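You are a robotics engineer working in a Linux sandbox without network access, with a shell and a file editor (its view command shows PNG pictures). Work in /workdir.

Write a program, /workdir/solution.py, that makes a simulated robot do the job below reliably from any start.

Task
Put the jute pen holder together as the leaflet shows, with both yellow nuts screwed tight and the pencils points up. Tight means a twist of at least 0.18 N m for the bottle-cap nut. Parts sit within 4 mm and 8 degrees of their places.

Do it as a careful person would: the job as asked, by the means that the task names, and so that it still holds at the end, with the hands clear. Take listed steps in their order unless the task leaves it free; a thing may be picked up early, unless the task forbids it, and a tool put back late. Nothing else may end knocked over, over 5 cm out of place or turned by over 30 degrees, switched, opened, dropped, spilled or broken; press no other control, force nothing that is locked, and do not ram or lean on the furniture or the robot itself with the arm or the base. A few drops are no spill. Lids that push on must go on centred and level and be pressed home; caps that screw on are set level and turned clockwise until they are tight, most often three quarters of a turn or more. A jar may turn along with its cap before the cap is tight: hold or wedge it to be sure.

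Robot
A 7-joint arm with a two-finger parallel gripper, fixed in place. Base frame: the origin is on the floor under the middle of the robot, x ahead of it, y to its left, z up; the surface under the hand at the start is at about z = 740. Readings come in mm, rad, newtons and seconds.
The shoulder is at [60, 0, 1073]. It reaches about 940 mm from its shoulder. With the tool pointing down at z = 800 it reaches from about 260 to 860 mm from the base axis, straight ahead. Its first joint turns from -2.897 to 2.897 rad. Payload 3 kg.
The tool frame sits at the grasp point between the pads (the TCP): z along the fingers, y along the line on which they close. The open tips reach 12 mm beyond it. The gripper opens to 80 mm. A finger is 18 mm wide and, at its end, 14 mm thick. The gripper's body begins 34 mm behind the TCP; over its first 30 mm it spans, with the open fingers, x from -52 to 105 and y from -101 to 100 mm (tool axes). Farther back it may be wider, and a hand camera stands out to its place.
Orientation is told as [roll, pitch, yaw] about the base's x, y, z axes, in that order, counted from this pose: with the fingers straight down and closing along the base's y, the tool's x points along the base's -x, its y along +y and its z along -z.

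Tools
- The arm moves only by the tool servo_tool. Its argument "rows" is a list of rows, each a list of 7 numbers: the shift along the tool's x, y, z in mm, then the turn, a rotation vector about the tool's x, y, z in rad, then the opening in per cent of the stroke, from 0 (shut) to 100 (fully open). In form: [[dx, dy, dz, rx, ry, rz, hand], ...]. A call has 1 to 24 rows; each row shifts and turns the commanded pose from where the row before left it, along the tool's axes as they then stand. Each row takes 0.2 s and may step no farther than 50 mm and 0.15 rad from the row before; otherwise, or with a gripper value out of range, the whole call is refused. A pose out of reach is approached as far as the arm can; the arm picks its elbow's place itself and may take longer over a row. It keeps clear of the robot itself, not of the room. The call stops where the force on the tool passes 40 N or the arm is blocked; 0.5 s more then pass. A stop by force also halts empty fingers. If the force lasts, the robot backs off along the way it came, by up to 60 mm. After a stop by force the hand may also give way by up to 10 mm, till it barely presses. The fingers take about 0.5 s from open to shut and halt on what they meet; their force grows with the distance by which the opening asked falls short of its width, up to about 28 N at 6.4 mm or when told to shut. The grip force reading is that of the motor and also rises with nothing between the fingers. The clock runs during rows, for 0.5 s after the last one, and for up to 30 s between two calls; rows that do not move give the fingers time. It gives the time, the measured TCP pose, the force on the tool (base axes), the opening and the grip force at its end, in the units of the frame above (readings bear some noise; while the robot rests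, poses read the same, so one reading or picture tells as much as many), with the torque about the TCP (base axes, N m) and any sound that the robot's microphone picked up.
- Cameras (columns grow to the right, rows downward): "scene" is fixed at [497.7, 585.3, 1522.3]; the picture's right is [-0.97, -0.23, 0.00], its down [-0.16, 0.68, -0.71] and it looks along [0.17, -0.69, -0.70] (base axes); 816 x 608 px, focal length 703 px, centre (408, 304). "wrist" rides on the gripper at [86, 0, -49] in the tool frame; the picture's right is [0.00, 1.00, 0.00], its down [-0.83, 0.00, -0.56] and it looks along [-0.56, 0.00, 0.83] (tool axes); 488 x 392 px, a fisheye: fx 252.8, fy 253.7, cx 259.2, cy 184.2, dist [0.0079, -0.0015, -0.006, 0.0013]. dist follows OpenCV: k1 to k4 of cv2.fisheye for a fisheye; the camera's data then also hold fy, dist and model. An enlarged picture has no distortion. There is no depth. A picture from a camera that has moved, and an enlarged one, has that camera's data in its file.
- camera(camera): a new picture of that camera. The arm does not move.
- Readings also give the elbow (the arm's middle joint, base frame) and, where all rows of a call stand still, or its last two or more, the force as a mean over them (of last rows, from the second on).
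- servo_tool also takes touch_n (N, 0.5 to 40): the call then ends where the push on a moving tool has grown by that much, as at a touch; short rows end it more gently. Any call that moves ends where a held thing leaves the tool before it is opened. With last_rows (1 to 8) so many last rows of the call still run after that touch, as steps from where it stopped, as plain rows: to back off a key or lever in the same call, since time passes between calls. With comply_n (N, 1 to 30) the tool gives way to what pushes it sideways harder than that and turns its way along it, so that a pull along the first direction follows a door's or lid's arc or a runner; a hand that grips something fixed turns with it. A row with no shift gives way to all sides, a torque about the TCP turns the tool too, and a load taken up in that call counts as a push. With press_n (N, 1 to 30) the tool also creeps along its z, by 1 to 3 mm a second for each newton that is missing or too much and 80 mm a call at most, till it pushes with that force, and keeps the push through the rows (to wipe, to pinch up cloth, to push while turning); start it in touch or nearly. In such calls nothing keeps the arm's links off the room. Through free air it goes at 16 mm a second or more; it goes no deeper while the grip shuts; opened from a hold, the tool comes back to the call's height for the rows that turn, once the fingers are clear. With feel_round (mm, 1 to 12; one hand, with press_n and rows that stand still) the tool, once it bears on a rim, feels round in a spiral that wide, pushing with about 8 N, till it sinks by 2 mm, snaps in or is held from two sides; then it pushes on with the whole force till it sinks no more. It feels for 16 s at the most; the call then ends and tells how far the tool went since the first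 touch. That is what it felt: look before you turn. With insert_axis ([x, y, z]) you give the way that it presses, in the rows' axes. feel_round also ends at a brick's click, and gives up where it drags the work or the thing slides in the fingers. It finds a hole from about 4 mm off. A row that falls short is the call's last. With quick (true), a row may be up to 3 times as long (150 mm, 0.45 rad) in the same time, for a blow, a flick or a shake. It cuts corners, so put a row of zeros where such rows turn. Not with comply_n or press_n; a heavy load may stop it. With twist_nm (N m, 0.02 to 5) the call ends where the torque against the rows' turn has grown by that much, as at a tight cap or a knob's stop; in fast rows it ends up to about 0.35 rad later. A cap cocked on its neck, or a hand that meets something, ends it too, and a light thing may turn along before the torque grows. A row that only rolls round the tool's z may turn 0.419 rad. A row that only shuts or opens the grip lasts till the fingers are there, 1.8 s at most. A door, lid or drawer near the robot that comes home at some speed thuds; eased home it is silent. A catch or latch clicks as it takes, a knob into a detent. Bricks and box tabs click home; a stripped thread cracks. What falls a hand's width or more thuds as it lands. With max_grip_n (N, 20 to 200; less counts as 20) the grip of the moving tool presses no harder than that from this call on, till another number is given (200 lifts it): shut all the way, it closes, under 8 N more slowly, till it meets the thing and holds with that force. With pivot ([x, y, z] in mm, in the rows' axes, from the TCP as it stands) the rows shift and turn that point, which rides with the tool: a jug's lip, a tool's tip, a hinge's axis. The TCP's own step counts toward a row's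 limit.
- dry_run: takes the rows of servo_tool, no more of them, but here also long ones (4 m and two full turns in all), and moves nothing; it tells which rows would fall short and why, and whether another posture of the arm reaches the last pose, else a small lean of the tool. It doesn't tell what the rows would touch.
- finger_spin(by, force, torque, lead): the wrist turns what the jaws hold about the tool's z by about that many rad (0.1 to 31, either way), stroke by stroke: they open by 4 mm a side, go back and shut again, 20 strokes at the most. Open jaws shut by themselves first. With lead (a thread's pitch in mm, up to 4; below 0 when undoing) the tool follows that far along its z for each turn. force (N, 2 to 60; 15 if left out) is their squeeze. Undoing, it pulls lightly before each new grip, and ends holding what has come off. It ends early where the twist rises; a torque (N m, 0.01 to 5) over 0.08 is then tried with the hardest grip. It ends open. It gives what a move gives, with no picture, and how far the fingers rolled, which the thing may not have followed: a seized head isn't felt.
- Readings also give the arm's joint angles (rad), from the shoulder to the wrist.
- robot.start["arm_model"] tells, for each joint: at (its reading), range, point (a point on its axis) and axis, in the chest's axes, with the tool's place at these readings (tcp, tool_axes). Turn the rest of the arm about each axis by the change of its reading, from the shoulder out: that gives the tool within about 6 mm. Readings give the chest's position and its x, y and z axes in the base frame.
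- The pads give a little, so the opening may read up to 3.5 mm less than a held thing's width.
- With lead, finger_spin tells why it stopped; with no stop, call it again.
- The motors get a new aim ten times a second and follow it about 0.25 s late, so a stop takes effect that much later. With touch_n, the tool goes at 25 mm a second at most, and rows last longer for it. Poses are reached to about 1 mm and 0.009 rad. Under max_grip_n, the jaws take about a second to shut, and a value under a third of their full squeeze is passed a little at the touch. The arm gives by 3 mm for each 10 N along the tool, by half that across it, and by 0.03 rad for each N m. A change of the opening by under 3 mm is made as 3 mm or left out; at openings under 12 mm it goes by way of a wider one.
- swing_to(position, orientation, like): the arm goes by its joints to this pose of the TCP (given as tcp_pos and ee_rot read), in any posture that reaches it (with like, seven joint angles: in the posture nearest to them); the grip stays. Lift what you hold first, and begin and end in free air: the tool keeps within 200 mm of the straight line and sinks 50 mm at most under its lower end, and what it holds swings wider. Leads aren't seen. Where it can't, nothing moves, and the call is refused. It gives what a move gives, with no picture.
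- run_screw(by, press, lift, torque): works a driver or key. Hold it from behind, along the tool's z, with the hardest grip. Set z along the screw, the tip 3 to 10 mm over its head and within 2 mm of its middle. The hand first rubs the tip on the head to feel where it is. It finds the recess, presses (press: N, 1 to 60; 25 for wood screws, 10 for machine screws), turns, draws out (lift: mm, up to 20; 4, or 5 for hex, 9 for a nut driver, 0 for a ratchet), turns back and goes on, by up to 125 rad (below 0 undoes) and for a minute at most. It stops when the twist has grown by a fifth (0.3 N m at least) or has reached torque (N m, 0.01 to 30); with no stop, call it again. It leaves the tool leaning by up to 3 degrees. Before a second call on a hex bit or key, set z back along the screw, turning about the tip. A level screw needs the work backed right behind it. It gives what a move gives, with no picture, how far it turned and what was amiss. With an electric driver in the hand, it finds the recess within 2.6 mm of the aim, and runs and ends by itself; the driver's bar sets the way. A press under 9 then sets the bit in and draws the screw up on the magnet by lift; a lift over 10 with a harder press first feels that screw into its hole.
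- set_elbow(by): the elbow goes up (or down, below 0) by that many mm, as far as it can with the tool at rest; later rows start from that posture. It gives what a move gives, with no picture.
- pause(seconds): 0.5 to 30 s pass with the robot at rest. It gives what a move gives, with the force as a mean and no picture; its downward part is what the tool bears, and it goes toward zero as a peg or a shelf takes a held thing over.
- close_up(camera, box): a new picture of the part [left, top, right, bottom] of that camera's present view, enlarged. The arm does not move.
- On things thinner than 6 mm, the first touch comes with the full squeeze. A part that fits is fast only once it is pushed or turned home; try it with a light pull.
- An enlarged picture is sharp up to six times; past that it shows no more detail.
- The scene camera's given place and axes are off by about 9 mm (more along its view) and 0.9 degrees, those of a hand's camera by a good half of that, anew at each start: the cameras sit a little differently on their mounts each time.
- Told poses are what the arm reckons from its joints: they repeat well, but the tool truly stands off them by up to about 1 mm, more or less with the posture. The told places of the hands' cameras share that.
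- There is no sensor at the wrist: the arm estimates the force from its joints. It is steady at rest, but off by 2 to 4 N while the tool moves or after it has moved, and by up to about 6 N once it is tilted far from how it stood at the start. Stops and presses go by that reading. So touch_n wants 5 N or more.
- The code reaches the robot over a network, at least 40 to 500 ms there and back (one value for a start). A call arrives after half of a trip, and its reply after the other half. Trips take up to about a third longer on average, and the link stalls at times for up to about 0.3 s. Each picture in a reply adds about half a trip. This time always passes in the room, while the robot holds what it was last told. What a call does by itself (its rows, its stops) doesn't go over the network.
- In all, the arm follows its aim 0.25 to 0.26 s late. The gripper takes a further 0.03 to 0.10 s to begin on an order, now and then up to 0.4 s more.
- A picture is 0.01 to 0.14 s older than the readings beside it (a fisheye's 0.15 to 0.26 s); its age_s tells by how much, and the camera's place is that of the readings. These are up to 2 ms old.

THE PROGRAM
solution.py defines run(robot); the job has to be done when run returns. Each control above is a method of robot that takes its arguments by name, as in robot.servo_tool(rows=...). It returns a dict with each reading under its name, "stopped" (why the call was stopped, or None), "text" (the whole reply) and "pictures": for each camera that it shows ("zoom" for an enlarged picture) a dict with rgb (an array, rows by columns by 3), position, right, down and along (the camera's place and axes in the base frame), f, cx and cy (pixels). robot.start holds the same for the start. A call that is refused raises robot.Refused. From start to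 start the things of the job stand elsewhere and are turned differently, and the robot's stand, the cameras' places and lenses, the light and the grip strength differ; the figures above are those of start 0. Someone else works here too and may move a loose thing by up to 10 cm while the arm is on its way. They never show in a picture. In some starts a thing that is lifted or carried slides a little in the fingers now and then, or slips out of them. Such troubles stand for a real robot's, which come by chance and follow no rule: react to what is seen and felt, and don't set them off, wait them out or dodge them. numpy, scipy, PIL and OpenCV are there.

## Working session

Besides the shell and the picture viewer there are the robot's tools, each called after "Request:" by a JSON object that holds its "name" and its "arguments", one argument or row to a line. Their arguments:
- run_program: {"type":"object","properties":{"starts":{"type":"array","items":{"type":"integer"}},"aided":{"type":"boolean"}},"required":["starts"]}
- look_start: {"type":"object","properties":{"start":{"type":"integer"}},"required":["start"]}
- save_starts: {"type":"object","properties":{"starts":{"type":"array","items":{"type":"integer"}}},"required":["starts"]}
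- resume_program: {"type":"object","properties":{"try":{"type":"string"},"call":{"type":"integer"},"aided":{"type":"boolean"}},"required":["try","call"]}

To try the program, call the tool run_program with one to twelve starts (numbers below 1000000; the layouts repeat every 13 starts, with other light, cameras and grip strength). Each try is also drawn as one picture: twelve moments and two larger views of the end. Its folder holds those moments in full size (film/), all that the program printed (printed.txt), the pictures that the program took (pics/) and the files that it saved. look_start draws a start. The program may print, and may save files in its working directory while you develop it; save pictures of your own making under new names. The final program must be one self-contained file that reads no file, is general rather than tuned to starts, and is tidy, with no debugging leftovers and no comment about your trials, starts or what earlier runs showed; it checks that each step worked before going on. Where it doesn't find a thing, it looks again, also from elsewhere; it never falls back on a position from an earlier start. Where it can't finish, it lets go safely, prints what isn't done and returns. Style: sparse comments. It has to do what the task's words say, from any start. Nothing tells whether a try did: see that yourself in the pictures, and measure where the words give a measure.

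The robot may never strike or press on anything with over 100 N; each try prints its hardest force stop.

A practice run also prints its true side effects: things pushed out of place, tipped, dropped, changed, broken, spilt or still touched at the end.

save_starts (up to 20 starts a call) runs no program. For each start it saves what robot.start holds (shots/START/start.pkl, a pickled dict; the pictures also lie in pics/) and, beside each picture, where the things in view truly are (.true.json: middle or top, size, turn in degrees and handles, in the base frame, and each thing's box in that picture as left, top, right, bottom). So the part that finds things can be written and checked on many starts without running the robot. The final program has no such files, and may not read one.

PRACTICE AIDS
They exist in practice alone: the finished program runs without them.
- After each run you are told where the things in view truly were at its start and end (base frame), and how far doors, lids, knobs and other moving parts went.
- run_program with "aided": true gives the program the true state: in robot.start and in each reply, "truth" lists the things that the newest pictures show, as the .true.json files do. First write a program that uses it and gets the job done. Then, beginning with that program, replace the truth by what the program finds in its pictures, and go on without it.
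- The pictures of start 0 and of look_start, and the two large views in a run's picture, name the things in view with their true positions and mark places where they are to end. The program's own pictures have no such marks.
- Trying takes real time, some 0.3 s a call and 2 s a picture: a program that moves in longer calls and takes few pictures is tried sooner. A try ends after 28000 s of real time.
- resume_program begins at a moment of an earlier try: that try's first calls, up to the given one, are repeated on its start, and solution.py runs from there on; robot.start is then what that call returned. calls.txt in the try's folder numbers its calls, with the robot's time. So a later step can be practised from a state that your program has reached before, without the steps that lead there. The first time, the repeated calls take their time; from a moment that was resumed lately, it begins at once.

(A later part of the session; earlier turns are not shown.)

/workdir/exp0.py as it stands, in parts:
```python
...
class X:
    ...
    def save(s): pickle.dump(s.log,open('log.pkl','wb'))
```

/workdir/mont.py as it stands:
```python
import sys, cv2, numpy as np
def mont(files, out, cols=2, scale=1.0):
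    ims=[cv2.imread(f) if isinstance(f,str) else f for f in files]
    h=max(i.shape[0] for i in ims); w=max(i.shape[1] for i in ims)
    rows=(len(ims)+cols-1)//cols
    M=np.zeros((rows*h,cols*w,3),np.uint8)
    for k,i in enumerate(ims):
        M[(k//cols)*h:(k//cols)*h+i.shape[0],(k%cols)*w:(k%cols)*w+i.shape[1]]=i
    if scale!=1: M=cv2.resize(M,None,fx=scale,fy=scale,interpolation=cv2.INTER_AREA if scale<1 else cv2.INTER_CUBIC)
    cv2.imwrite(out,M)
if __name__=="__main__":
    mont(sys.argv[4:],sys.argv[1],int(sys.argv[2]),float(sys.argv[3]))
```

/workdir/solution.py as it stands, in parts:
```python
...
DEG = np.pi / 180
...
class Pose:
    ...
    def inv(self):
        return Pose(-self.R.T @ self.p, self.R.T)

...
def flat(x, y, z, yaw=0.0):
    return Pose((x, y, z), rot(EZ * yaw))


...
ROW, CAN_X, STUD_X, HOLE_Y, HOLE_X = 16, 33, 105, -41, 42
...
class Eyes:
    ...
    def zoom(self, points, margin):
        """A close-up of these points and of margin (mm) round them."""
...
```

Request:
{"name": "run_program", "arguments": {
  "starts": [459,460,461,462,463,464,465,466,467,468,469,470],
  "aided": false
}}

```text
start 459: the program ran to its end; ended at 1254 s after 783 calls; force stops 0; side effects: none; picture: runs/070_start459/film.png
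truly, at the start (base frame, mm): marble pen holder base middle [488.0, 563.0, 773.0], turned -55.0 degrees; tall twine-wound can middle [261.0, 650.0, 798.0], turned -169.0 degrees; short twine-wound can middle [348.0, 542.0, 775.0], turned -25.0 degrees; white cotton reel middle [283.0, 441.0, 757.0], turned 63.0 degrees; white cotton reel middle [341.0, 744.0, 757.0], turned -2.0 degrees; plywood yoke middle [588.0, 630.0, 758.0], turned -52.0 degrees; red bangle middle [372.0, 332.0, 746.0], turned -95.0 degrees; green bangle middle [455.0, 266.0, 746.0], turned -116.0 degrees; green bangle middle [589.0, 413.0, 746.0], turned 35.0 degrees; red bangle middle [628.0, 328.0, 746.0], turned -116.0 degrees; orange divider middle [432.0, 769.0, 772.0], turned -52.0 degrees; blue divider middle [467.0, 796.0, 772.0], turned -52.0 degrees; red colouring pencil middle [704.0, 442.0, 758.0], turned -142.0 degrees; yellow colouring pencil middle [731.0, 463.0, 758.0], turned 38.0 degrees; blue colouring pencil middle [674.0, 419.0, 758.0], turned 38.0 degrees; bottle-cap nut middle [185.0, 744.0, 747.0], turned -125.0 degrees
truly, at the end (base frame, mm): marble pen holder base middle [487.0, 563.0, 773.0], turned -56.0 degrees; tall twine-wound can middle [480.0, 600.0, 816.0], turned 174.0 degrees; short twine-wound can middle [517.0, 545.0, 793.0], turned -30.0 degrees; white cotton reel middle [559.0, 486.0, 775.0], turned -4.0 degrees; plywood yoke middle [500.0, 572.0, 794.0], turned 124.0 degrees; red bangle middle [480.0, 599.0, 803.0], turned -91.0 degrees; green bangle middle [518.0, 546.0, 803.0], turned -161.0 degrees; green bangle middle [480.0, 600.0, 815.0], turned 18.0 degrees; red bangle middle [518.0, 545.0, 815.0], turned -149.0 degrees; orange divider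 middle [517.0, 544.0, 816.0], turned 123.0 degrees; blue divider middle [517.0, 544.0, 816.0], turned 35.0 degrees; red colouring pencil middle [429.0, 576.0, 828.0], turned 121.0 degrees; yellow colouring pencil middle [452.0, 540.0, 828.0], turned 86.0 degrees; blue colouring pencil middle [476.0, 506.0, 828.0], turned 85.0 degrees; bottle-cap nut middle [441.0, 659.0, 804.0], turned 48.0 degrees; bottle-cap nut middle [559.0, 485.0, 804.0], turned 138.0 degrees
Trying to fit the yoke: the yoke slipped out.
The pen holder is assembled.

start 460: the program ran to its end; ended at 1900 s after 1019 calls; force stops 0; side effects: none; picture: runs/070_start460/film.png
truly, at the start (base frame, mm): marble pen holder base middle [603.0, -232.0, 773.0], turned -136.0 degrees; tall twine-wound can middle [848.0, -15.0, 798.0], turned -98.0 degrees; short twine-wound can middle [656.0, 87.0, 775.0], turned -57.0 degrees; white cotton reel middle [949.0, -65.0, 757.0], turned -70.0 degrees; white cotton reel middle [612.0, -93.0, 757.0], turned 159.0 degrees; plywood yoke middle [737.0, -311.0, 758.0], turned -135.0 degrees; red bangle middle [277.0, -283.0, 746.0], turned -78.0 degrees; green bangle middle [418.0, -378.0, 746.0], turned -87.0 degrees; green bangle middle [411.0, -197.0, 746.0], turned 157.0 degrees; red bangle middle [636.0, -410.0, 746.0], turned 23.0 degrees; orange divider middle [857.0, -141.0, 772.0], turned -135.0 degrees; blue divider middle [888.0, -172.0, 772.0], turned -135.0 degrees; red colouring pencil middle [565.0, -449.0, 758.0], turned 135.0 degrees; yellow colouring pencil middle [589.0, -473.0, 758.0], turned -45.0 degrees; blue colouring pencil middle [538.0, -422.0, 758.0], turned -45.0 degrees; bottle-cap nut middle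 [704.0, 13.0, 747.0], turned -31.0 degrees
truly, at the end (base frame, mm): marble pen holder base middle [603.0, -231.0, 773.0], turned -135.0 degrees; tall twine-wound can middle [638.0, -218.0, 816.0], turned -123.0 degrees; short twine-wound can middle [591.0, -266.0, 793.0], turned -94.0 degrees; white cotton reel middle [540.0, -315.0, 775.0], turned 7.0 degrees; plywood yoke middle [614.0, -242.0, 794.0], turned -135.0 degrees; red bangle middle [589.0, -266.0, 815.0], turned -122.0 degrees; green bangle middle [590.0, -265.0, 803.0], turned -121.0 degrees; green bangle middle [637.0, -218.0, 815.0], turned 162.0 degrees; red bangle middle [638.0, -218.0, 803.0], turned -62.0 degrees; orange divider middle [592.0, -265.0, 816.0], turned -136.0 degrees; blue divider middle [592.0, -265.0, 816.0], turned -46.0 degrees; red colouring pencil middle [605.0, -172.0, 828.0], turned -24.0 degrees; yellow colouring pencil middle [575.0, -202.0, 829.0], turned 12.0 degrees; blue colouring pencil middle [545.0, -231.0, 828.0], turned 13.0 degrees; bottle-cap nut middle [689.0, -168.0, 804.0], turned -96.0 degrees; bottle-cap nut middle [540.0, -316.0, 804.0], turned -99.0 degrees
Trying to fit the orange divider: the orange divider slipped out.
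Trying to fit the orange divider: the orange divider slipped out.
The pen holder is assembled.

start 461: the program ran to its end; ended at 1218 s after 638 calls; force stops 0; side effects: none; picture: runs/070_start461/film.png
truly, at the start (base frame, mm): marble pen holder base middle [517.0, 451.0, 773.0], turned -83.0 degrees; tall twine-wound can middle [303.0, 542.0, 798.0], turned 152.0 degrees; short twine-wound can middle [318.0, 667.0, 775.0], turned -55.0 degrees; white cotton reel middle [548.0, 632.0, 757.0], turned -8.0 degrees; white cotton reel middle [515.0, 710.0, 757.0], turned -127.0 degrees; plywood yoke middle [637.0, 457.0, 758.0], turned -88.0 degrees; red bangle middle [295.0, 454.0, 746.0], turned -94.0 degrees; green bangle middle [318.0, 342.0, 746.0], turned 82.0 degrees; green bangle middle [491.0, 187.0, 746.0], turned 69.0 degrees; red bangle middle [830.0, 216.0, 746.0], turned -9.0 degrees; orange divider middle [592.0, 660.0, 772.0], turned -88.0 degrees; blue divider middle [635.0, 662.0, 772.0], turned -88.0 degrees; red colouring pencil middle [622.0, 237.0, 758.0], turned -178.0 degrees; yellow colouring pencil middle [656.0, 238.0, 758.0], turned 2.0 degrees; blue colouring pencil middle [584.0, 235.0, 758.0], turned 2.0 degrees; bottle-cap nut middle [383.0, 531.0, 747.0], turned 92.0 degrees
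truly, at the end (base frame, mm): marble pen holder base middle [517.0, 452.0, 773.0], turned -84.0 degrees; tall twine-wound can middle [530.0, 487.0, 816.0], turned 130.0 degrees; short twine-wound can middle [537.0, 421.0, 793.0], turned -76.0 degrees; white cotton reel middle [544.0, 350.0, 775.0], turned 38.0 degrees; white cotton reel middle [520.0, 559.0, 775.0], turned 170.0 degrees; plywood yoke middle [532.0, 453.0, 794.0], turned -83.0 degrees; red bangle middle [531.0, 488.0, 803.0], turned -106.0 degrees; green bangle middle [529.0, 487.0, 815.0], turned 78.0 degrees; green bangle middle [537.0, 422.0, 803.0], turned -25.0 degrees; red bangle middle [537.0, 422.0, 815.0], turned 58.0 degrees; orange divider middle [537.0, 422.0, 816.0], turned -83.0 degrees; blue divider middle [537.0, 421.0, 816.0], turned 7.0 degrees; red colouring pencil middle [472.0, 490.0, 828.0], turned 3.0 degrees; yellow colouring pencil middle [476.0, 447.0, 828.0], turned 82.0 degrees; blue colouring pencil middle [481.0, 405.0, 828.0], turned 75.0 degrees; bottle-cap nut middle [521.0, 558.0, 804.0], turned 42.0 degrees
The pen holder is assembled.

start 462: the program ran to its end; ended at 1269 s after 739 calls; force stops 0; side effects: none; picture: runs/070_start462/film.png
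truly, at the start (base frame, mm): marble pen holder base middle [531.0, 382.0, 773.0], turned -106.0 degrees; tall twine-wound can middle [620.0, 639.0, 798.0], turned -77.0 degrees; short twine-wound can middle [499.0, 581.0, 775.0], turned -118.0 degrees; white cotton reel middle [349.0, 494.0, 757.0], turned 67.0 degrees; white cotton reel middle [706.0, 609.0, 757.0], turned -147.0 degrees; plywood yoke middle [682.0, 325.0, 758.0], turned -94.0 degrees; red bangle middle [673.0, 217.0, 746.0], turned -72.0 degrees; green bangle middle [731.0, 22.0, 746.0], turned -91.0 degrees; green bangle middle [314.0, 57.0, 746.0], turned 83.0 degrees; red bangle middle [488.0, 158.0, 746.0], turned 93.0 degrees; orange divider middle [659.0, 532.0, 772.0], turned -94.0 degrees; blue divider middle [703.0, 529.0, 772.0], turned -94.0 degrees; red colouring pencil middle [644.0, 108.0, 758.0], turned 176.0 degrees; yellow colouring pencil middle [678.0, 105.0, 758.0], turned -4.0 degrees; blue colouring pencil middle [606.0, 110.0, 758.0], turned -4.0 degrees; bottle-cap nut middle [377.0, 386.0, 747.0], turned 40.0 degrees
truly, at the end (base frame, mm): marble pen holder base middle [530.0, 383.0, 773.0], turned -106.0 degrees; tall twine-wound can middle [555.0, 411.0, 816.0], turned -44.0 degrees; short twine-wound can middle [536.0, 347.0, 793.0], turned -138.0 degrees; white cotton reel middle [575.0, 479.0, 775.0], turned 42.0 degrees; white cotton reel middle [516.0, 279.0, 775.0], turned 159.0 degrees; plywood yoke middle [546.0, 379.0, 794.0], turned -107.0 degrees; red bangle middle [556.0, 411.0, 803.0], turned -129.0 degrees; green bangle middle [554.0, 412.0, 815.0], turned -56.0 degrees; green bangle middle [538.0, 347.0, 803.0], turned 16.0 degrees; red bangle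 middle [537.0, 347.0, 815.0], turned 13.0 degrees; orange divider middle [537.0, 347.0, 816.0], turned -106.0 degrees; blue divider middle [537.0, 347.0, 816.0], turned -16.0 degrees; red colouring pencil middle [503.0, 434.0, 828.0], turned -2.0 degrees; yellow colouring pencil middle [491.0, 394.0, 828.0], turned 94.0 degrees; blue colouring pencil middle [479.0, 355.0, 829.0], turned 77.0 degrees; bottle-cap nut middle [575.0, 479.0, 804.0], turned 9.0 degrees
Trying to fit the tall can: the tall can slipped out.
Trying to fit the yellow pencil: the yellow pencil slipped out.
The pen holder is assembled.

start 463: the program ran to its end; ended at 1117 s after 681 calls; force stops 0; side effects: none; picture: runs/070_start463/film.png
truly, at the start (base frame, mm): marble pen holder base middle [591.0, 185.0, 773.0], turned -88.0 degrees; tall twine-wound can middle [344.0, 453.0, 798.0], turned -23.0 degrees; short twine-wound can middle [596.0, 483.0, 775.0], turned -33.0 degrees; white cotton reel middle [702.0, 475.0, 757.0], turned -173.0 degrees; white cotton reel middle [415.0, 22.0, 757.0], turned -138.0 degrees; plywood yoke middle [708.0, 182.0, 758.0], turned -83.0 degrees; red bangle middle [527.0, -107.0, 746.0], turned -113.0 degrees; green bangle middle [513.0, -234.0, 746.0], turned -117.0 degrees; green bangle middle [419.0, 93.0, 746.0], turned -73.0 degrees; red bangle middle [624.0, -115.0, 746.0], turned 89.0 degrees; orange divider middle [647.0, 381.0, 772.0], turned -83.0 degrees; blue divider middle [690.0, 387.0, 772.0], turned -83.0 degrees; red colouring pencil middle [711.0, -38.0, 758.0], turned -173.0 degrees; yellow colouring pencil middle [745.0, -34.0, 758.0], turned 7.0 degrees; blue colouring pencil middle [673.0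, -43.0, 758.0], turned 7.0 degrees; bottle-cap nut middle [404.0, 349.0, 747.0], turned -31.0 degrees
truly, at the end (base frame, mm): marble pen holder base middle [590.0, 186.0, 773.0], turned -89.0 degrees; tall twine-wound can middle [606.0, 218.0, 816.0], turned 28.0 degrees; short twine-wound can middle [608.0, 153.0, 793.0], turned -33.0 degrees; white cotton reel middle [608.0, 80.0, 775.0], turned 174.0 degrees; plywood yoke middle [606.0, 185.0, 794.0], turned -89.0 degrees; red bangle middle [606.0, 219.0, 803.0], turned -82.0 degrees; green bangle middle [609.0, 153.0, 803.0], turned -136.0 degrees; green bangle middle [606.0, 218.0, 815.0], turned -62.0 degrees; red bangle middle [608.0, 153.0, 815.0], turned -20.0 degrees; orange divider middle [607.0, 153.0, 816.0], turned -88.0 degrees; blue divider middle [606.0, 154.0, 816.0], turned 1.0 degrees; red colouring pencil middle [548.0, 226.0, 828.0], turned 24.0 degrees; yellow colouring pencil middle [550.0, 185.0, 828.0], turned 58.0 degrees; blue colouring pencil middle [550.0, 143.0, 829.0], turned 52.0 degrees; bottle-cap nut middle [604.0, 291.0, 804.0], turned -45.0 degrees; bottle-cap nut middle [609.0, 81.0, 804.0], turned -132.0 degrees
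Trying to fit the reel: the grip missed.
The pen holder is assembled.

start 464: the program ran to its end; ended at 1112 s after 710 calls; force stops 0; side effects: none; picture: runs/070_start464/film.png
truly, at the start (base frame, mm): marble pen holder base middle [589.0, 275.0, 773.0], turned -83.0 degrees; tall twine-wound can middle [663.0, 498.0, 798.0], turned -116.0 degrees; short twine-wound can middle [444.0, 515.0, 775.0], turned -165.0 degrees; white cotton reel middle [590.0, 526.0, 757.0], turned -92.0 degrees; white cotton reel middle [827.0, 419.0, 757.0], turned 110.0 degrees; plywood yoke middle [772.0, 256.0, 758.0], turned -94.0 degrees; red bangle middle [422.0, 341.0, 746.0], turned -152.0 degrees; green bangle middle [404.0, 53.0, 746.0], turned -60.0 degrees; green bangle middle [617.0, 81.0, 746.0], turned 131.0 degrees; red bangle middle [493.0, -85.0, 746.0], turned -1.0 degrees; orange divider middle [749.0, 463.0, 772.0], turned -94.0 degrees; blue divider middle [793.0, 460.0, 772.0], turned -94.0 degrees; red colouring pencil middle [732.0, 39.0, 758.0], turned 176.0 degrees; yellow colouring pencil middle [766.0, 37.0, 758.0], turned -4.0 degrees; blue colouring pencil middle [695.0, 42.0, 758.0], turned -4.0 degrees; bottle-cap nut middle [482.0, 61.0, 747.0], turned -14.0 degrees
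truly, at the end (base frame, mm): marble pen holder base middle [588.0, 276.0, 773.0], turned -84.0 degrees; tall twine-wound can middle [600.0, 311.0, 816.0], turned -130.0 degrees; short twine-wound can middle [608.0, 245.0, 793.0], turned 171.0 degrees; white cotton reel middle [592.0, 382.0, 775.0], turned 175.0 degrees; white cotton reel middle [617.0, 173.0, 775.0], turned -52.0 degrees; plywood yoke middle [604.0, 278.0, 794.0], turned -84.0 degrees; red bangle middle [600.0, 310.0, 803.0], turned -166.0 degrees; green bangle middle [607.0, 245.0, 803.0], turned -114.0 degrees; green bangle middle [599.0, 311.0, 815.0], turned 125.0 degrees; red bangle middle [608.0, 245.0, 815.0], turned -34.0 degrees; orange divider middle [608.0, 243.0, 816.0], turned -84.0 degrees; blue divider middle [608.0, 243.0, 816.0], turned 6.0 degrees; red colouring pencil middle [542.0, 313.0, 828.0], turned 32.0 degrees; yellow colouring pencil middle [548.0, 271.0, 828.0], turned 64.0 degrees; blue colouring pencil middle [552.0, 229.0, 828.0], turned 58.0 degrees; bottle-cap nut middle [616.0, 173.0, 804.0], turned -36.0 degrees
Trying to fit the tall can: the tall can slipped out.
The pen holder is assembled.

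start 465: the program ran to its end; ended at 1127 s after 653 calls; force stops 0; side effects: none; picture: runs/070_start465/film.png
truly, at the start (base frame, mm): marble pen holder base middle [713.0, 172.0, 773.0], turned -94.0 degrees; tall twine-wound can middle [779.0, 463.0, 798.0], turned -134.0 degrees; short twine-wound can middle [672.0, 370.0, 775.0], turned -139.0 degrees; white cotton reel middle [712.0, 465.0, 757.0], turned 104.0 degrees; white cotton reel middle [490.0, 102.0, 757.0], turned 65.0 degrees; plywood yoke middle [843.0, 174.0, 758.0], turned -90.0 degrees; red bangle middle [531.0, 211.0, 746.0], turned 150.0 degrees; green bangle middle [643.0, -58.0, 746.0], turned 71.0 degrees; green bangle middle [579.0, 96.0, 746.0], turned -2.0 degrees; red bangle middle [500.0, -89.0, 746.0], turned 122.0 degrees; orange divider middle [805.0, 379.0, 772.0], turned -90.0 degrees; blue divider middle [849.0, 379.0, 772.0], turned -90.0 degrees; red colouring pencil middle [820.0, -46.0, 758.0], turned -180.0 degrees; yellow colouring pencil middle [854.0, -45.0, 758.0], turned 0.0 degrees; blue colouring pencil middle [782.0, -46.0, 758.0], turned 0.0 degrees; bottle-cap nut middle [522.0, 457.0, 747.0], turned -154.0 degrees
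truly, at the end (base frame, mm): marble pen holder base middle [713.0, 173.0, 773.0], turned -95.0 degrees; tall twine-wound can middle [732.0, 204.0, 816.0], turned -108.0 degrees; short twine-wound can middle [725.0, 138.0, 793.0], turned -158.0 degrees; white cotton reel middle [719.0, 68.0, 775.0], turned -1.0 degrees; plywood yoke middle [728.0, 171.0, 794.0], turned -95.0 degrees; red bangle middle [732.0, 203.0, 803.0], turned 144.0 degrees; green bangle middle [724.0, 139.0, 803.0], turned 27.0 degrees; green bangle middle [733.0, 204.0, 815.0], turned 3.0 degrees; red bangle middle [724.0, 138.0, 815.0], turned 79.0 degrees; orange divider middle [724.0, 139.0, 816.0], turned -98.0 degrees; blue divider middle [724.0, 138.0, 816.0], turned -8.0 degrees; red colouring pencil middle [676.0, 218.0, 828.0], turned 17.0 degrees; yellow colouring pencil middle [671.0, 177.0, 828.0], turned 48.0 degrees; blue colouring pencil middle [668.0, 135.0, 828.0], turned 60.0 degrees; bottle-cap nut middle [737.0, 276.0, 804.0], turned 9.0 degrees; bottle-cap nut middle [720.0, 67.0, 804.0], turned -53.0 degrees
The pen holder is assembled.

start 466: the program ran to its end; ended at 1073 s after 678 calls; force stops 0; side effects: none; picture: runs/070_start466/film.png
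truly, at the start (base frame, mm): marble pen holder base middle [566.0, 252.0, 773.0], turned -97.0 degrees; tall twine-wound can middle [400.0, 438.0, 798.0], turned -172.0 degrees; short twine-wound can middle [432.0, 538.0, 775.0], turned 77.0 degrees; white cotton reel middle [580.0, 511.0, 757.0], turned -33.0 degrees; white cotton reel middle [484.0, 396.0, 757.0], turned 178.0 degrees; plywood yoke middle [680.0, 243.0, 758.0], turned -95.0 degrees; red bangle middle [348.0, 220.0, 746.0], turned 129.0 degrees; green bangle middle [375.0, 71.0, 746.0], turned 172.0 degrees; green bangle middle [769.0, 17.0, 746.0], turned -63.0 degrees; red bangle middle [483.0, 56.0, 746.0], turned 164.0 degrees; orange divider middle [661.0, 451.0, 772.0], turned -95.0 degrees; blue divider middle [705.0, 447.0, 772.0], turned -95.0 degrees; red colouring pencil middle [637.0, 27.0, 758.0], turned 175.0 degrees; yellow colouring pencil middle [671.0, 24.0, 758.0], turned -5.0 degrees; blue colouring pencil middle [600.0, 30.0, 758.0], turned -5.0 degrees; bottle-cap nut middle [565.0, 426.0, 747.0], turned -174.0 degrees
truly, at the end (base frame, mm): marble pen holder base middle [566.0, 251.0, 773.0], turned -97.0 degrees; tall twine-wound can middle [586.0, 282.0, 816.0], turned 171.0 degrees; short twine-wound can middle [578.0, 216.0, 793.0], turned 61.0 degrees; white cotton reel middle [594.0, 353.0, 775.0], turned 28.0 degrees; white cotton reel middle [568.0, 146.0, 775.0], turned 89.0 degrees; plywood yoke middle [582.0, 248.0, 794.0], turned -97.0 degrees; red bangle middle [587.0, 282.0, 803.0], turned 122.0 degrees; green bangle middle [587.0, 282.0, 815.0], turned -164.0 degrees; green bangle middle [578.0, 215.0, 803.0], turned -71.0 degrees; red bangle middle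 [579.0, 217.0, 815.0], turned 97.0 degrees; orange divider middle [579.0, 217.0, 816.0], turned -96.0 degrees; blue divider middle [579.0, 217.0, 816.0], turned -7.0 degrees; red colouring pencil middle [531.0, 298.0, 828.0], turned -9.0 degrees; yellow colouring pencil middle [524.0, 256.0, 828.0], turned 63.0 degrees; blue colouring pencil middle [521.0, 215.0, 828.0], turned 63.0 degrees; bottle-cap nut middle [595.0, 354.0, 804.0], turned 68.0 degrees
The pen holder is assembled.

start 467: the program ran to its end; ended at 1449 s after 862 calls; force stops 0; side effects: none; picture: runs/070_start467/film.png
truly, at the start (base frame, mm): marble pen holder base middle [534.0, 326.0, 773.0], turned -84.0 degrees; tall twine-wound can middle [434.0, 558.0, 798.0], turned -88.0 degrees; short twine-wound can middle [532.0, 551.0, 775.0], turned -34.0 degrees; white cotton reel middle [301.0, 450.0, 757.0], turned -87.0 degrees; white cotton reel middle [316.0, 539.0, 757.0], turned 3.0 degrees; plywood yoke middle [678.0, 336.0, 758.0], turned -87.0 degrees; red bangle middle [464.0, 84.0, 746.0], turned -85.0 degrees; green bangle middle [360.0, 181.0, 746.0], turned 138.0 degrees; green bangle middle [323.0, 71.0, 746.0], turned 148.0 degrees; red bangle middle [554.0, 128.0, 746.0], turned -120.0 degrees; orange divider middle [629.0, 539.0, 772.0], turned -87.0 degrees; blue divider middle [673.0, 541.0, 772.0], turned -87.0 degrees; red colouring pencil middle [667.0, 116.0, 758.0], turned -177.0 degrees; yellow colouring pencil middle [701.0, 118.0, 758.0], turned 3.0 degrees; blue colouring pencil middle [629.0, 114.0, 758.0], turned 3.0 degrees; bottle-cap nut middle [665.0, 643.0, 747.0], turned -3.0 degrees
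truly, at the end (base frame, mm): marble pen holder base middle [532.0, 328.0, 773.0], turned -84.0 degrees; tall twine-wound can middle [545.0, 363.0, 816.0], turned -110.0 degrees; short twine-wound can middle [552.0, 296.0, 793.0], turned -56.0 degrees; white cotton reel middle [559.0, 225.0, 775.0], turned 170.0 degrees; white cotton reel middle [537.0, 434.0, 775.0], turned -2.0 degrees; plywood yoke middle [549.0, 330.0, 794.0], turned -84.0 degrees; red bangle middle [553.0, 297.0, 815.0], turned -139.0 degrees; green bangle middle [546.0, 363.0, 815.0], turned 144.0 degrees; green bangle middle [551.0, 297.0, 803.0], turned 84.0 degrees; red bangle middle [545.0, 363.0, 803.0], turned -113.0 degrees; orange divider middle [552.0, 295.0, 816.0], turned -82.0 degrees; blue divider middle [552.0, 294.0, 816.0], turned 6.0 degrees; red colouring pencil middle [488.0, 365.0, 828.0], turned 56.0 degrees; yellow colouring pencil middle [492.0, 324.0, 828.0], turned 69.0 degrees; blue colouring pencil middle [496.0, 281.0, 828.0], turned 69.0 degrees; bottle-cap nut middle [538.0, 434.0, 804.0], turned -1.0 degrees
Trying to straighten the blue pencil: the blue pencil is not to be seen in its hole.
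Trying to straighten the blue pencil: the blue pencil is not to be seen in its hole.
Trying to straighten the blue pencil: the blue pencil is not to be seen in its hole.
Trying to straighten the blue pencil: the blue pencil is not to be seen in its hole.
Trying to straighten the blue pencil: the blue pencil is not to be seen in its hole.
Trying to straighten the blue pencil: the blue pencil is not to be seen in its hole.
Trying to straighten the blue pencil: the blue pencil is not to be seen in its hole.
Trying to straighten the blue pencil: the blue pencil is not to be seen in its hole.
Trying to straighten the blue pencil: the blue pencil is not to be seen in its hole.
Trying to straighten the blue pencil: the blue pencil is not to be seen in its hole.
Trying to straighten the blue pencil: the blue pencil is not to be seen in its hole.
Trying to straighten the blue pencil: the blue pencil is not to be seen in its hole.
Trying to straighten the blue pencil: the blue pencil is not to be seen in its hole.
Trying to straighten the blue pencil: the blue pencil is not to be seen in its hole.
Trying to straighten the blue pencil: the blue pencil is not to be seen in its hole.
Trying to straighten the blue pencil: the blue pencil is not to be seen in its hole.
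Not done: straighten the blue pencil.

start 468: the program ran to its end; ended at 1091 s after 645 calls; force stops 0; side effects: none; picture: runs/070_start468/film.png
truly, at the start (base frame, mm): marble pen holder base middle [678.0, -79.0, 773.0], turned -136.0 degrees; tall twine-wound can middle [806.0, 162.0, 798.0], turned -94.0 degrees; short twine-wound can middle [900.0, 121.0, 775.0], turned -110.0 degrees; white cotton reel middle [697.0, 173.0, 757.0], turned -174.0 degrees; white cotton reel middle [531.0, -177.0, 757.0], turned 7.0 degrees; plywood yoke middle [764.0, -166.0, 758.0], turned -134.0 degrees; red bangle middle [350.0, -275.0, 746.0], turned -34.0 degrees; green bangle middle [675.0, -253.0, 746.0], turned 59.0 degrees; green bangle middle [418.0, -29.0, 746.0], turned 107.0 degrees; red bangle middle [680.0, -404.0, 746.0], turned -27.0 degrees; orange divider middle [879.0, 8.0, 772.0], turned -134.0 degrees; blue divider middle [911.0, -23.0, 772.0], turned -134.0 degrees; red colouring pencil middle [594.0, -307.0, 758.0], turned 136.0 degrees; yellow colouring pencil middle [617.0, -333.0, 758.0], turned -44.0 degrees; blue colouring pencil middle [567.0, -281.0, 758.0], turned -44.0 degrees; bottle-cap nut middle [494.0, 71.0, 747.0], turned -160.0 degrees
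truly, at the end (base frame, mm): marble pen holder base middle [677.0, -78.0, 773.0], turned -136.0 degrees; tall twine-wound can middle [712.0, -67.0, 816.0], turned -108.0 degrees; short twine-wound can middle [665.0, -111.0, 793.0], turned -76.0 degrees; white cotton reel middle [764.0, -16.0, 775.0], turned 170.0 degrees; white cotton reel middle [614.0, -162.0, 775.0], turned -59.0 degrees; plywood yoke middle [689.0, -89.0, 794.0], turned -136.0 degrees; red bangle middle [664.0, -111.0, 815.0], turned -101.0 degrees; green bangle middle [713.0, -65.0, 815.0], turned 164.0 degrees; green bangle middle [665.0, -111.0, 803.0], turned 11.0 degrees; red bangle middle [713.0, -66.0, 803.0], turned -4.0 degrees; orange divider middle [665.0, -111.0, 816.0], turned -135.0 degrees; blue divider middle [665.0, -112.0, 816.0], turned -46.0 degrees; red colouring pencil middle [679.0, -19.0, 828.0], turned -37.0 degrees; yellow colouring pencil middle [648.0, -48.0, 828.0], turned 30.0 degrees; blue colouring pencil middle [618.0, -78.0, 828.0], turned 31.0 degrees; bottle-cap nut middle [613.0, -163.0, 804.0], turned 158.0 degrees
The pen holder is assembled.

start 469: the program ran to its end; ended at 1367 s after 865 calls; force stops 0; side effects: none; picture: runs/070_start469/film.png
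truly, at the start (base frame, mm): marble pen holder base middle [281.0, -543.0, 773.0], turned 176.0 degrees; tall twine-wound can middle [551.0, -402.0, 798.0], turned 43.0 degrees; short twine-wound can middle [478.0, -555.0, 775.0], turned -91.0 degrees; white cotton reel middle [353.0, -367.0, 757.0], turned 56.0 degrees; white cotton reel middle [553.0, -591.0, 757.0], turned 168.0 degrees; plywood yoke middle [278.0, -686.0, 758.0], turned 178.0 degrees; red bangle middle [113.0, -444.0, 746.0], turned -2.0 degrees; green bangle middle [68.0, -548.0, 746.0], turned 11.0 degrees; green bangle middle [-15.0, -701.0, 746.0], turned -96.0 degrees; red bangle middle [129.0, -315.0, 746.0], turned 60.0 degrees; orange divider middle [485.0, -658.0, 772.0], turned 178.0 degrees; blue divider middle [483.0, -702.0, 772.0], turned 178.0 degrees; red colouring pencil middle [60.0, -653.0, 758.0], turned 88.0 degrees; yellow colouring pencil middle [59.0, -688.0, 758.0], turned -92.0 degrees; blue colouring pencil middle [62.0, -616.0, 758.0], turned -92.0 degrees; bottle-cap nut middle [264.0, -408.0, 747.0], turned 65.0 degrees
truly, at the end (base frame, mm): marble pen holder base middle [281.0, -542.0, 773.0], turned 177.0 degrees; tall twine-wound can middle [314.0, -560.0, 816.0], turned 19.0 degrees; short twine-wound can middle [248.0, -555.0, 793.0], turned -115.0 degrees; white cotton reel middle [175.0, -552.0, 775.0], turned -39.0 degrees; white cotton reel middle [386.0, -564.0, 775.0], turned 104.0 degrees; plywood yoke middle [281.0, -558.0, 794.0], turned 177.0 degrees; red bangle middle [248.0, -555.0, 815.0], turned -66.0 degrees; green bangle middle [313.0, -559.0, 815.0], turned 8.0 degrees; green bangle middle [249.0, -556.0, 803.0], turned -79.0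 degrees; red bangle middle [314.0, -560.0, 803.0], turned 77.0 degrees; orange divider middle [248.0, -555.0, 816.0], turned 176.0 degrees; blue divider middle [249.0, -555.0, 816.0], turned -94.0 degrees; red colouring pencil middle [326.0, -503.0, 828.0], turned -65.0 degrees; yellow colouring pencil middle [284.0, -501.0, 828.0], turned -30.0 degrees; blue colouring pencil middle [241.0, -499.0, 828.0], turned -34.0 degrees; bottle-cap nut middle [176.0, -552.0, 804.0], turned 17.0 degrees
Trying to straighten the blue pencil: the blue pencil is not to be seen in its hole.
Trying to straighten the blue pencil: the blue pencil is not to be seen in its hole.
Trying to straighten the blue pencil: the blue pencil is not to be seen in its hole.
Trying to straighten the blue pencil: the blue pencil is not to be seen in its hole.
Trying to straighten the blue pencil: the blue pencil is not to be seen in its hole.
Trying to straighten the blue pencil: the blue pencil is not to be seen in its hole.
Trying to straighten the blue pencil: the blue pencil is not to be seen in its hole.
Trying to straighten the blue pencil: the blue pencil is not to be seen in its hole.
Trying to straighten the blue pencil: the blue pencil is not to be seen in its hole.
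Trying to straighten the blue pencil: the blue pencil is not to be seen in its hole.
Trying to straighten the blue pencil: the blue pencil is not to be seen in its hole.
Trying to straighten the blue pencil: the blue pencil is not to be seen in its hole.
Trying to straighten the blue pencil: the blue pencil is not to be seen in its hole.
Trying to straighten the blue pencil: the blue pencil is not to be seen in its hole.
Trying to straighten the blue pencil: the blue pencil is not to be seen in its hole.
Trying to straighten the blue pencil: the blue pencil is not to be seen in its hole.
Not done: straighten the blue pencil.

start 470: the program ran to its end; ended at 1239 s after 676 calls; force stops 0; side effects: none; picture: runs/070_start470/film.png
truly, at the start (base frame, mm): marble pen holder base middle [613.0, 289.0, 773.0], turned -101.0 degrees; tall twine-wound can middle [614.0, 502.0, 798.0], turned -72.0 degrees; short twine-wound can middle [371.0, 407.0, 775.0], turned 125.0 degrees; white cotton reel middle [592.0, 582.0, 757.0], turned -76.0 degrees; white cotton reel middle [758.0, 528.0, 757.0], turned 46.0 degrees; plywood yoke middle [729.0, 244.0, 758.0], turned -95.0 degrees; red bangle middle [524.0, -23.0, 746.0], turned -152.0 degrees; green bangle middle [406.0, -7.0, 746.0], turned -159.0 degrees; green bangle middle [404.0, 96.0, 746.0], turned 97.0 degrees; red bangle middle [535.0, 75.0, 746.0], turned 17.0 degrees; orange divider middle [711.0, 451.0, 772.0], turned -95.0 degrees; blue divider middle [755.0, 447.0, 772.0], turned -95.0 degrees; red colouring pencil middle [685.0, 27.0, 758.0], turned 175.0 degrees; yellow colouring pencil middle [720.0, 24.0, 758.0], turned -5.0 degrees; blue colouring pencil middle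 [648.0, 31.0, 758.0], turned -5.0 degrees; bottle-cap nut middle [479.0, 209.0, 747.0], turned -11.0 degrees
truly, at the end (base frame, mm): marble pen holder base middle [611.0, 290.0, 773.0], turned -102.0 degrees; tall twine-wound can middle [635.0, 319.0, 816.0], turned -86.0 degrees; short twine-wound can middle [621.0, 254.0, 793.0], turned 104.0 degrees; white cotton reel middle [650.0, 389.0, 775.0], turned -180.0 degrees; white cotton reel middle [604.0, 184.0, 775.0], turned 132.0 degrees; plywood yoke middle [628.0, 286.0, 794.0], turned -103.0 degrees; red bangle middle [620.0, 254.0, 815.0], turned 165.0 degrees; green bangle middle [621.0, 254.0, 803.0], turned 138.0 degrees; green bangle middle [634.0, 318.0, 815.0], turned 105.0 degrees; red bangle middle [635.0, 318.0, 803.0], turned 34.0 degrees; orange divider middle [622.0, 254.0, 816.0], turned -103.0 degrees; blue divider middle [622.0, 254.0, 816.0], turned -13.0 degrees; red colouring pencil middle [581.0, 340.0, 828.0], turned -10.0 degrees; yellow colouring pencil middle [571.0, 299.0, 828.0], turned 66.0 degrees; blue colouring pencil middle [562.0, 257.0, 828.0], turned 62.0 degrees; bottle-cap nut middle [604.0, 184.0, 804.0], turned -72.0 degrees
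The pen holder is assembled.
```

```bash
cd /workdir && cmp solution.py runs/070_start470/solution.py && echo same && cat > t_meas.py <<'E'
import numpy as np
from PIL import Image, ImageDraw
# base; pencils; things on the tall can's axis; things on the short can's axis; yoke
D={459:((487,563,-56),[(429,576),(452,540),(476,506)],[(480,600),(480,599)],[(517,545),(518,546),(517,544)],(500,572)),
460:((603,-231,-135),[(605,-172),(575,-202),(545,-231)],[(638,-218),(637,-218)],[(591,-266),(589,-266),(592,-265)],(614,-242)),
461:((517,452,-84),[(472,490),(476,447),(481,405)],[(530,487),(531,488)],[(537,421),(537,422)],(532,453)),
462:((530,383,-106),[(503,434),(491,394),(479,355)],[(556,411),(554,412)],[(536,347),(538,347)],(546,379)),
463:((590,186,-89),[(548,226),(550,185),(550,143)],[(606,218),(606,219)],[(609,153),(606,154)],(606,185)),
464:((588,276,-84),[(542,313),(548,271),(552,229)],[(600,311),(599,311)],[(608,245),(608,243)],(604,278)),
465:((713,173,-95),[(676,218),(671,177),(668,135)],[(732,203),(733,204)],[(725,138),(724,138)],(728,171)),
466:((566,251,-97),[(531,298),(524,256),(521,215)],[(586,282),(587,282)],[(578,215),(579,217)],(582,248)),
467:((532,328,-84),[(488,365),(492,324),(496,281)],[(545,363),(546,363)],[(553,297),(552,294)],(549,330)),
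468:((677,-78,-136),[(679,-19),(648,-48),(618,-78)],[(712,-67),(713,-65)],[(665,-111),(664,-111)],(689,-89)),
469:((281,-542,177),[(326,-503),(284,-501),(241,-499)],[(314,-560),(313,-559)],[(249,-555),(249,-556)],(281,-558)),
470:((611,290,-102),[(581,340),(571,299),(562,257)],[(635,319),(635,318)],[(620,254),(622,254)],(628,286))}
exec(open('dev.py').read())
ims=[]
for s,((x,y,a),P,T,S,Y) in D.items():
    B=flat(x,y,0,a*DEG).inv(); d=lambda p,q: np.hypot(*(B((*p,0))[:2]-q))
    print(s,'pencils',[round(float(d(p,(i*HOLE_X,HOLE_Y))),1) for i,p in zip((-1,0,1),P)],'others',round(max([d(p,(-CAN_X,ROW)) for p in T]+[d(p,(CAN_X,ROW)) for p in S]+[d(Y,(0,ROW))]),1))
    im=Image.open(sorted(glob.glob(f'runs/070_start{s}/pics/*zoom.png'),key=lambda f:int(f.split('/')[-1].split('_')[0]))[-1]).convert('RGB').resize((330,330)); ImageDraw.Draw(im).text((4,4),str(s)); ims.append(np.array(im))
Image.fromarray(np.vstack([np.hstack(ims[i:i+4]) for i in (0,4,8)])).save('v/a.png')
E
python t_meas.py
```

```text
same
459 pencils [1.2, 1.0, 0.9] others 1.9
460 pencils [1.3, 1.0, 1.0] others 2.0
461 pencils [0.5, 0.7, 1.0] others 2.2
462 pencils [1.1, 0.5, 1.1] others 1.8
463 pencils [1.3, 1.0, 0.4] others 2.4
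464 pencils [1.0, 1.1, 1.0] others 2.0
465 pencils [0.5, 1.2, 0.6] others 2.2
466 pencils [0.7, 1.3, 1.1] others 1.3
467 pencils [1.3, 0.8, 1.0] others 2.9
468 pencils [0.4, 0.7, 0.4] others 2.0
469 pencils [0.9, 0.9, 0.2] others 2.2
470 pencils [1.4, 0.5, 0.5] others 2.2
```

View /workdir/v/a.png

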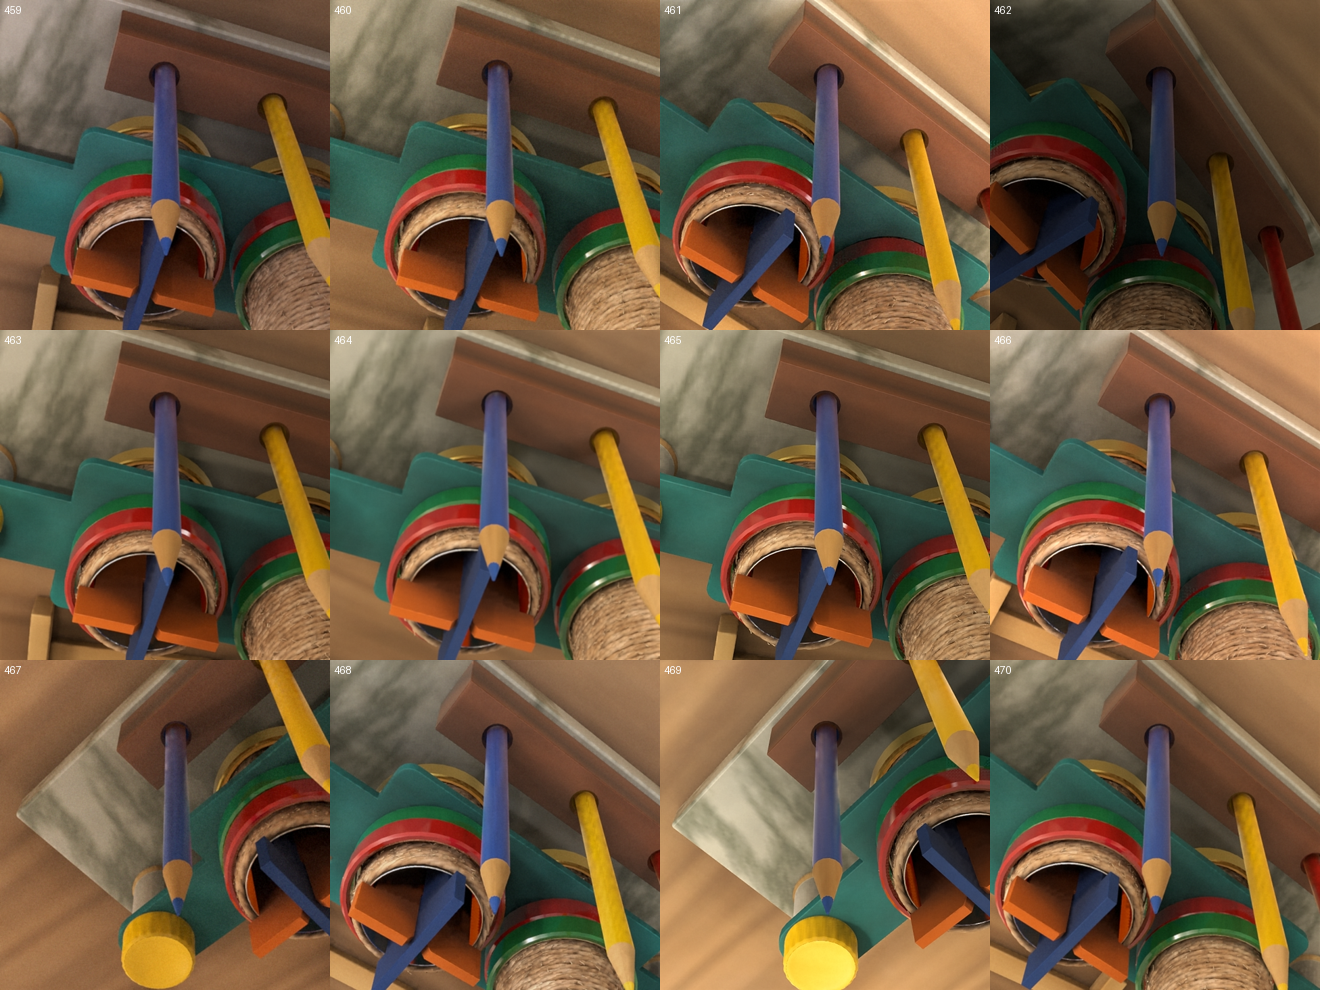

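View /workdir/runs/070_start462/film.png

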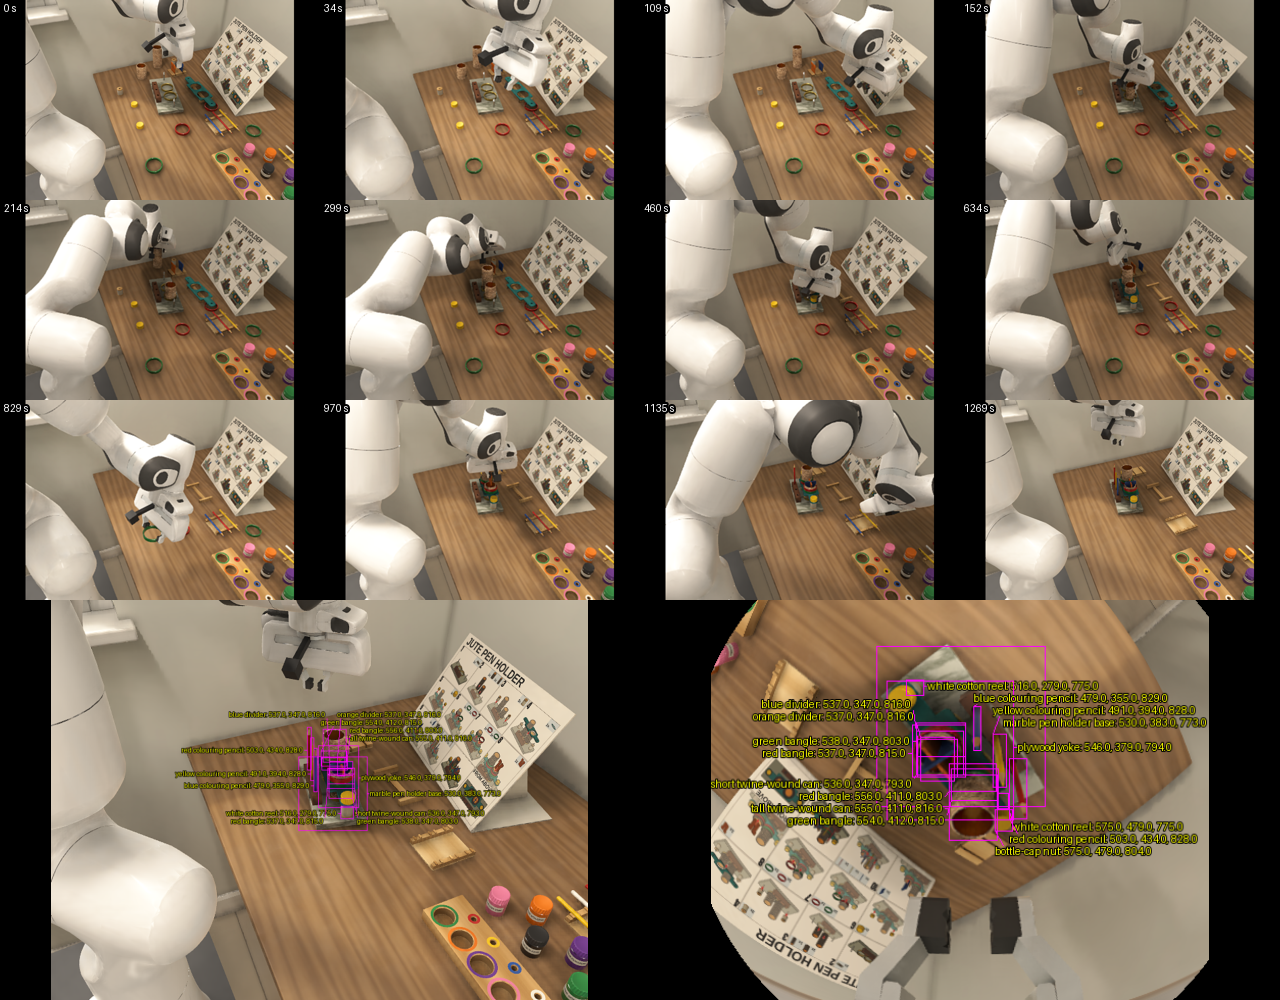

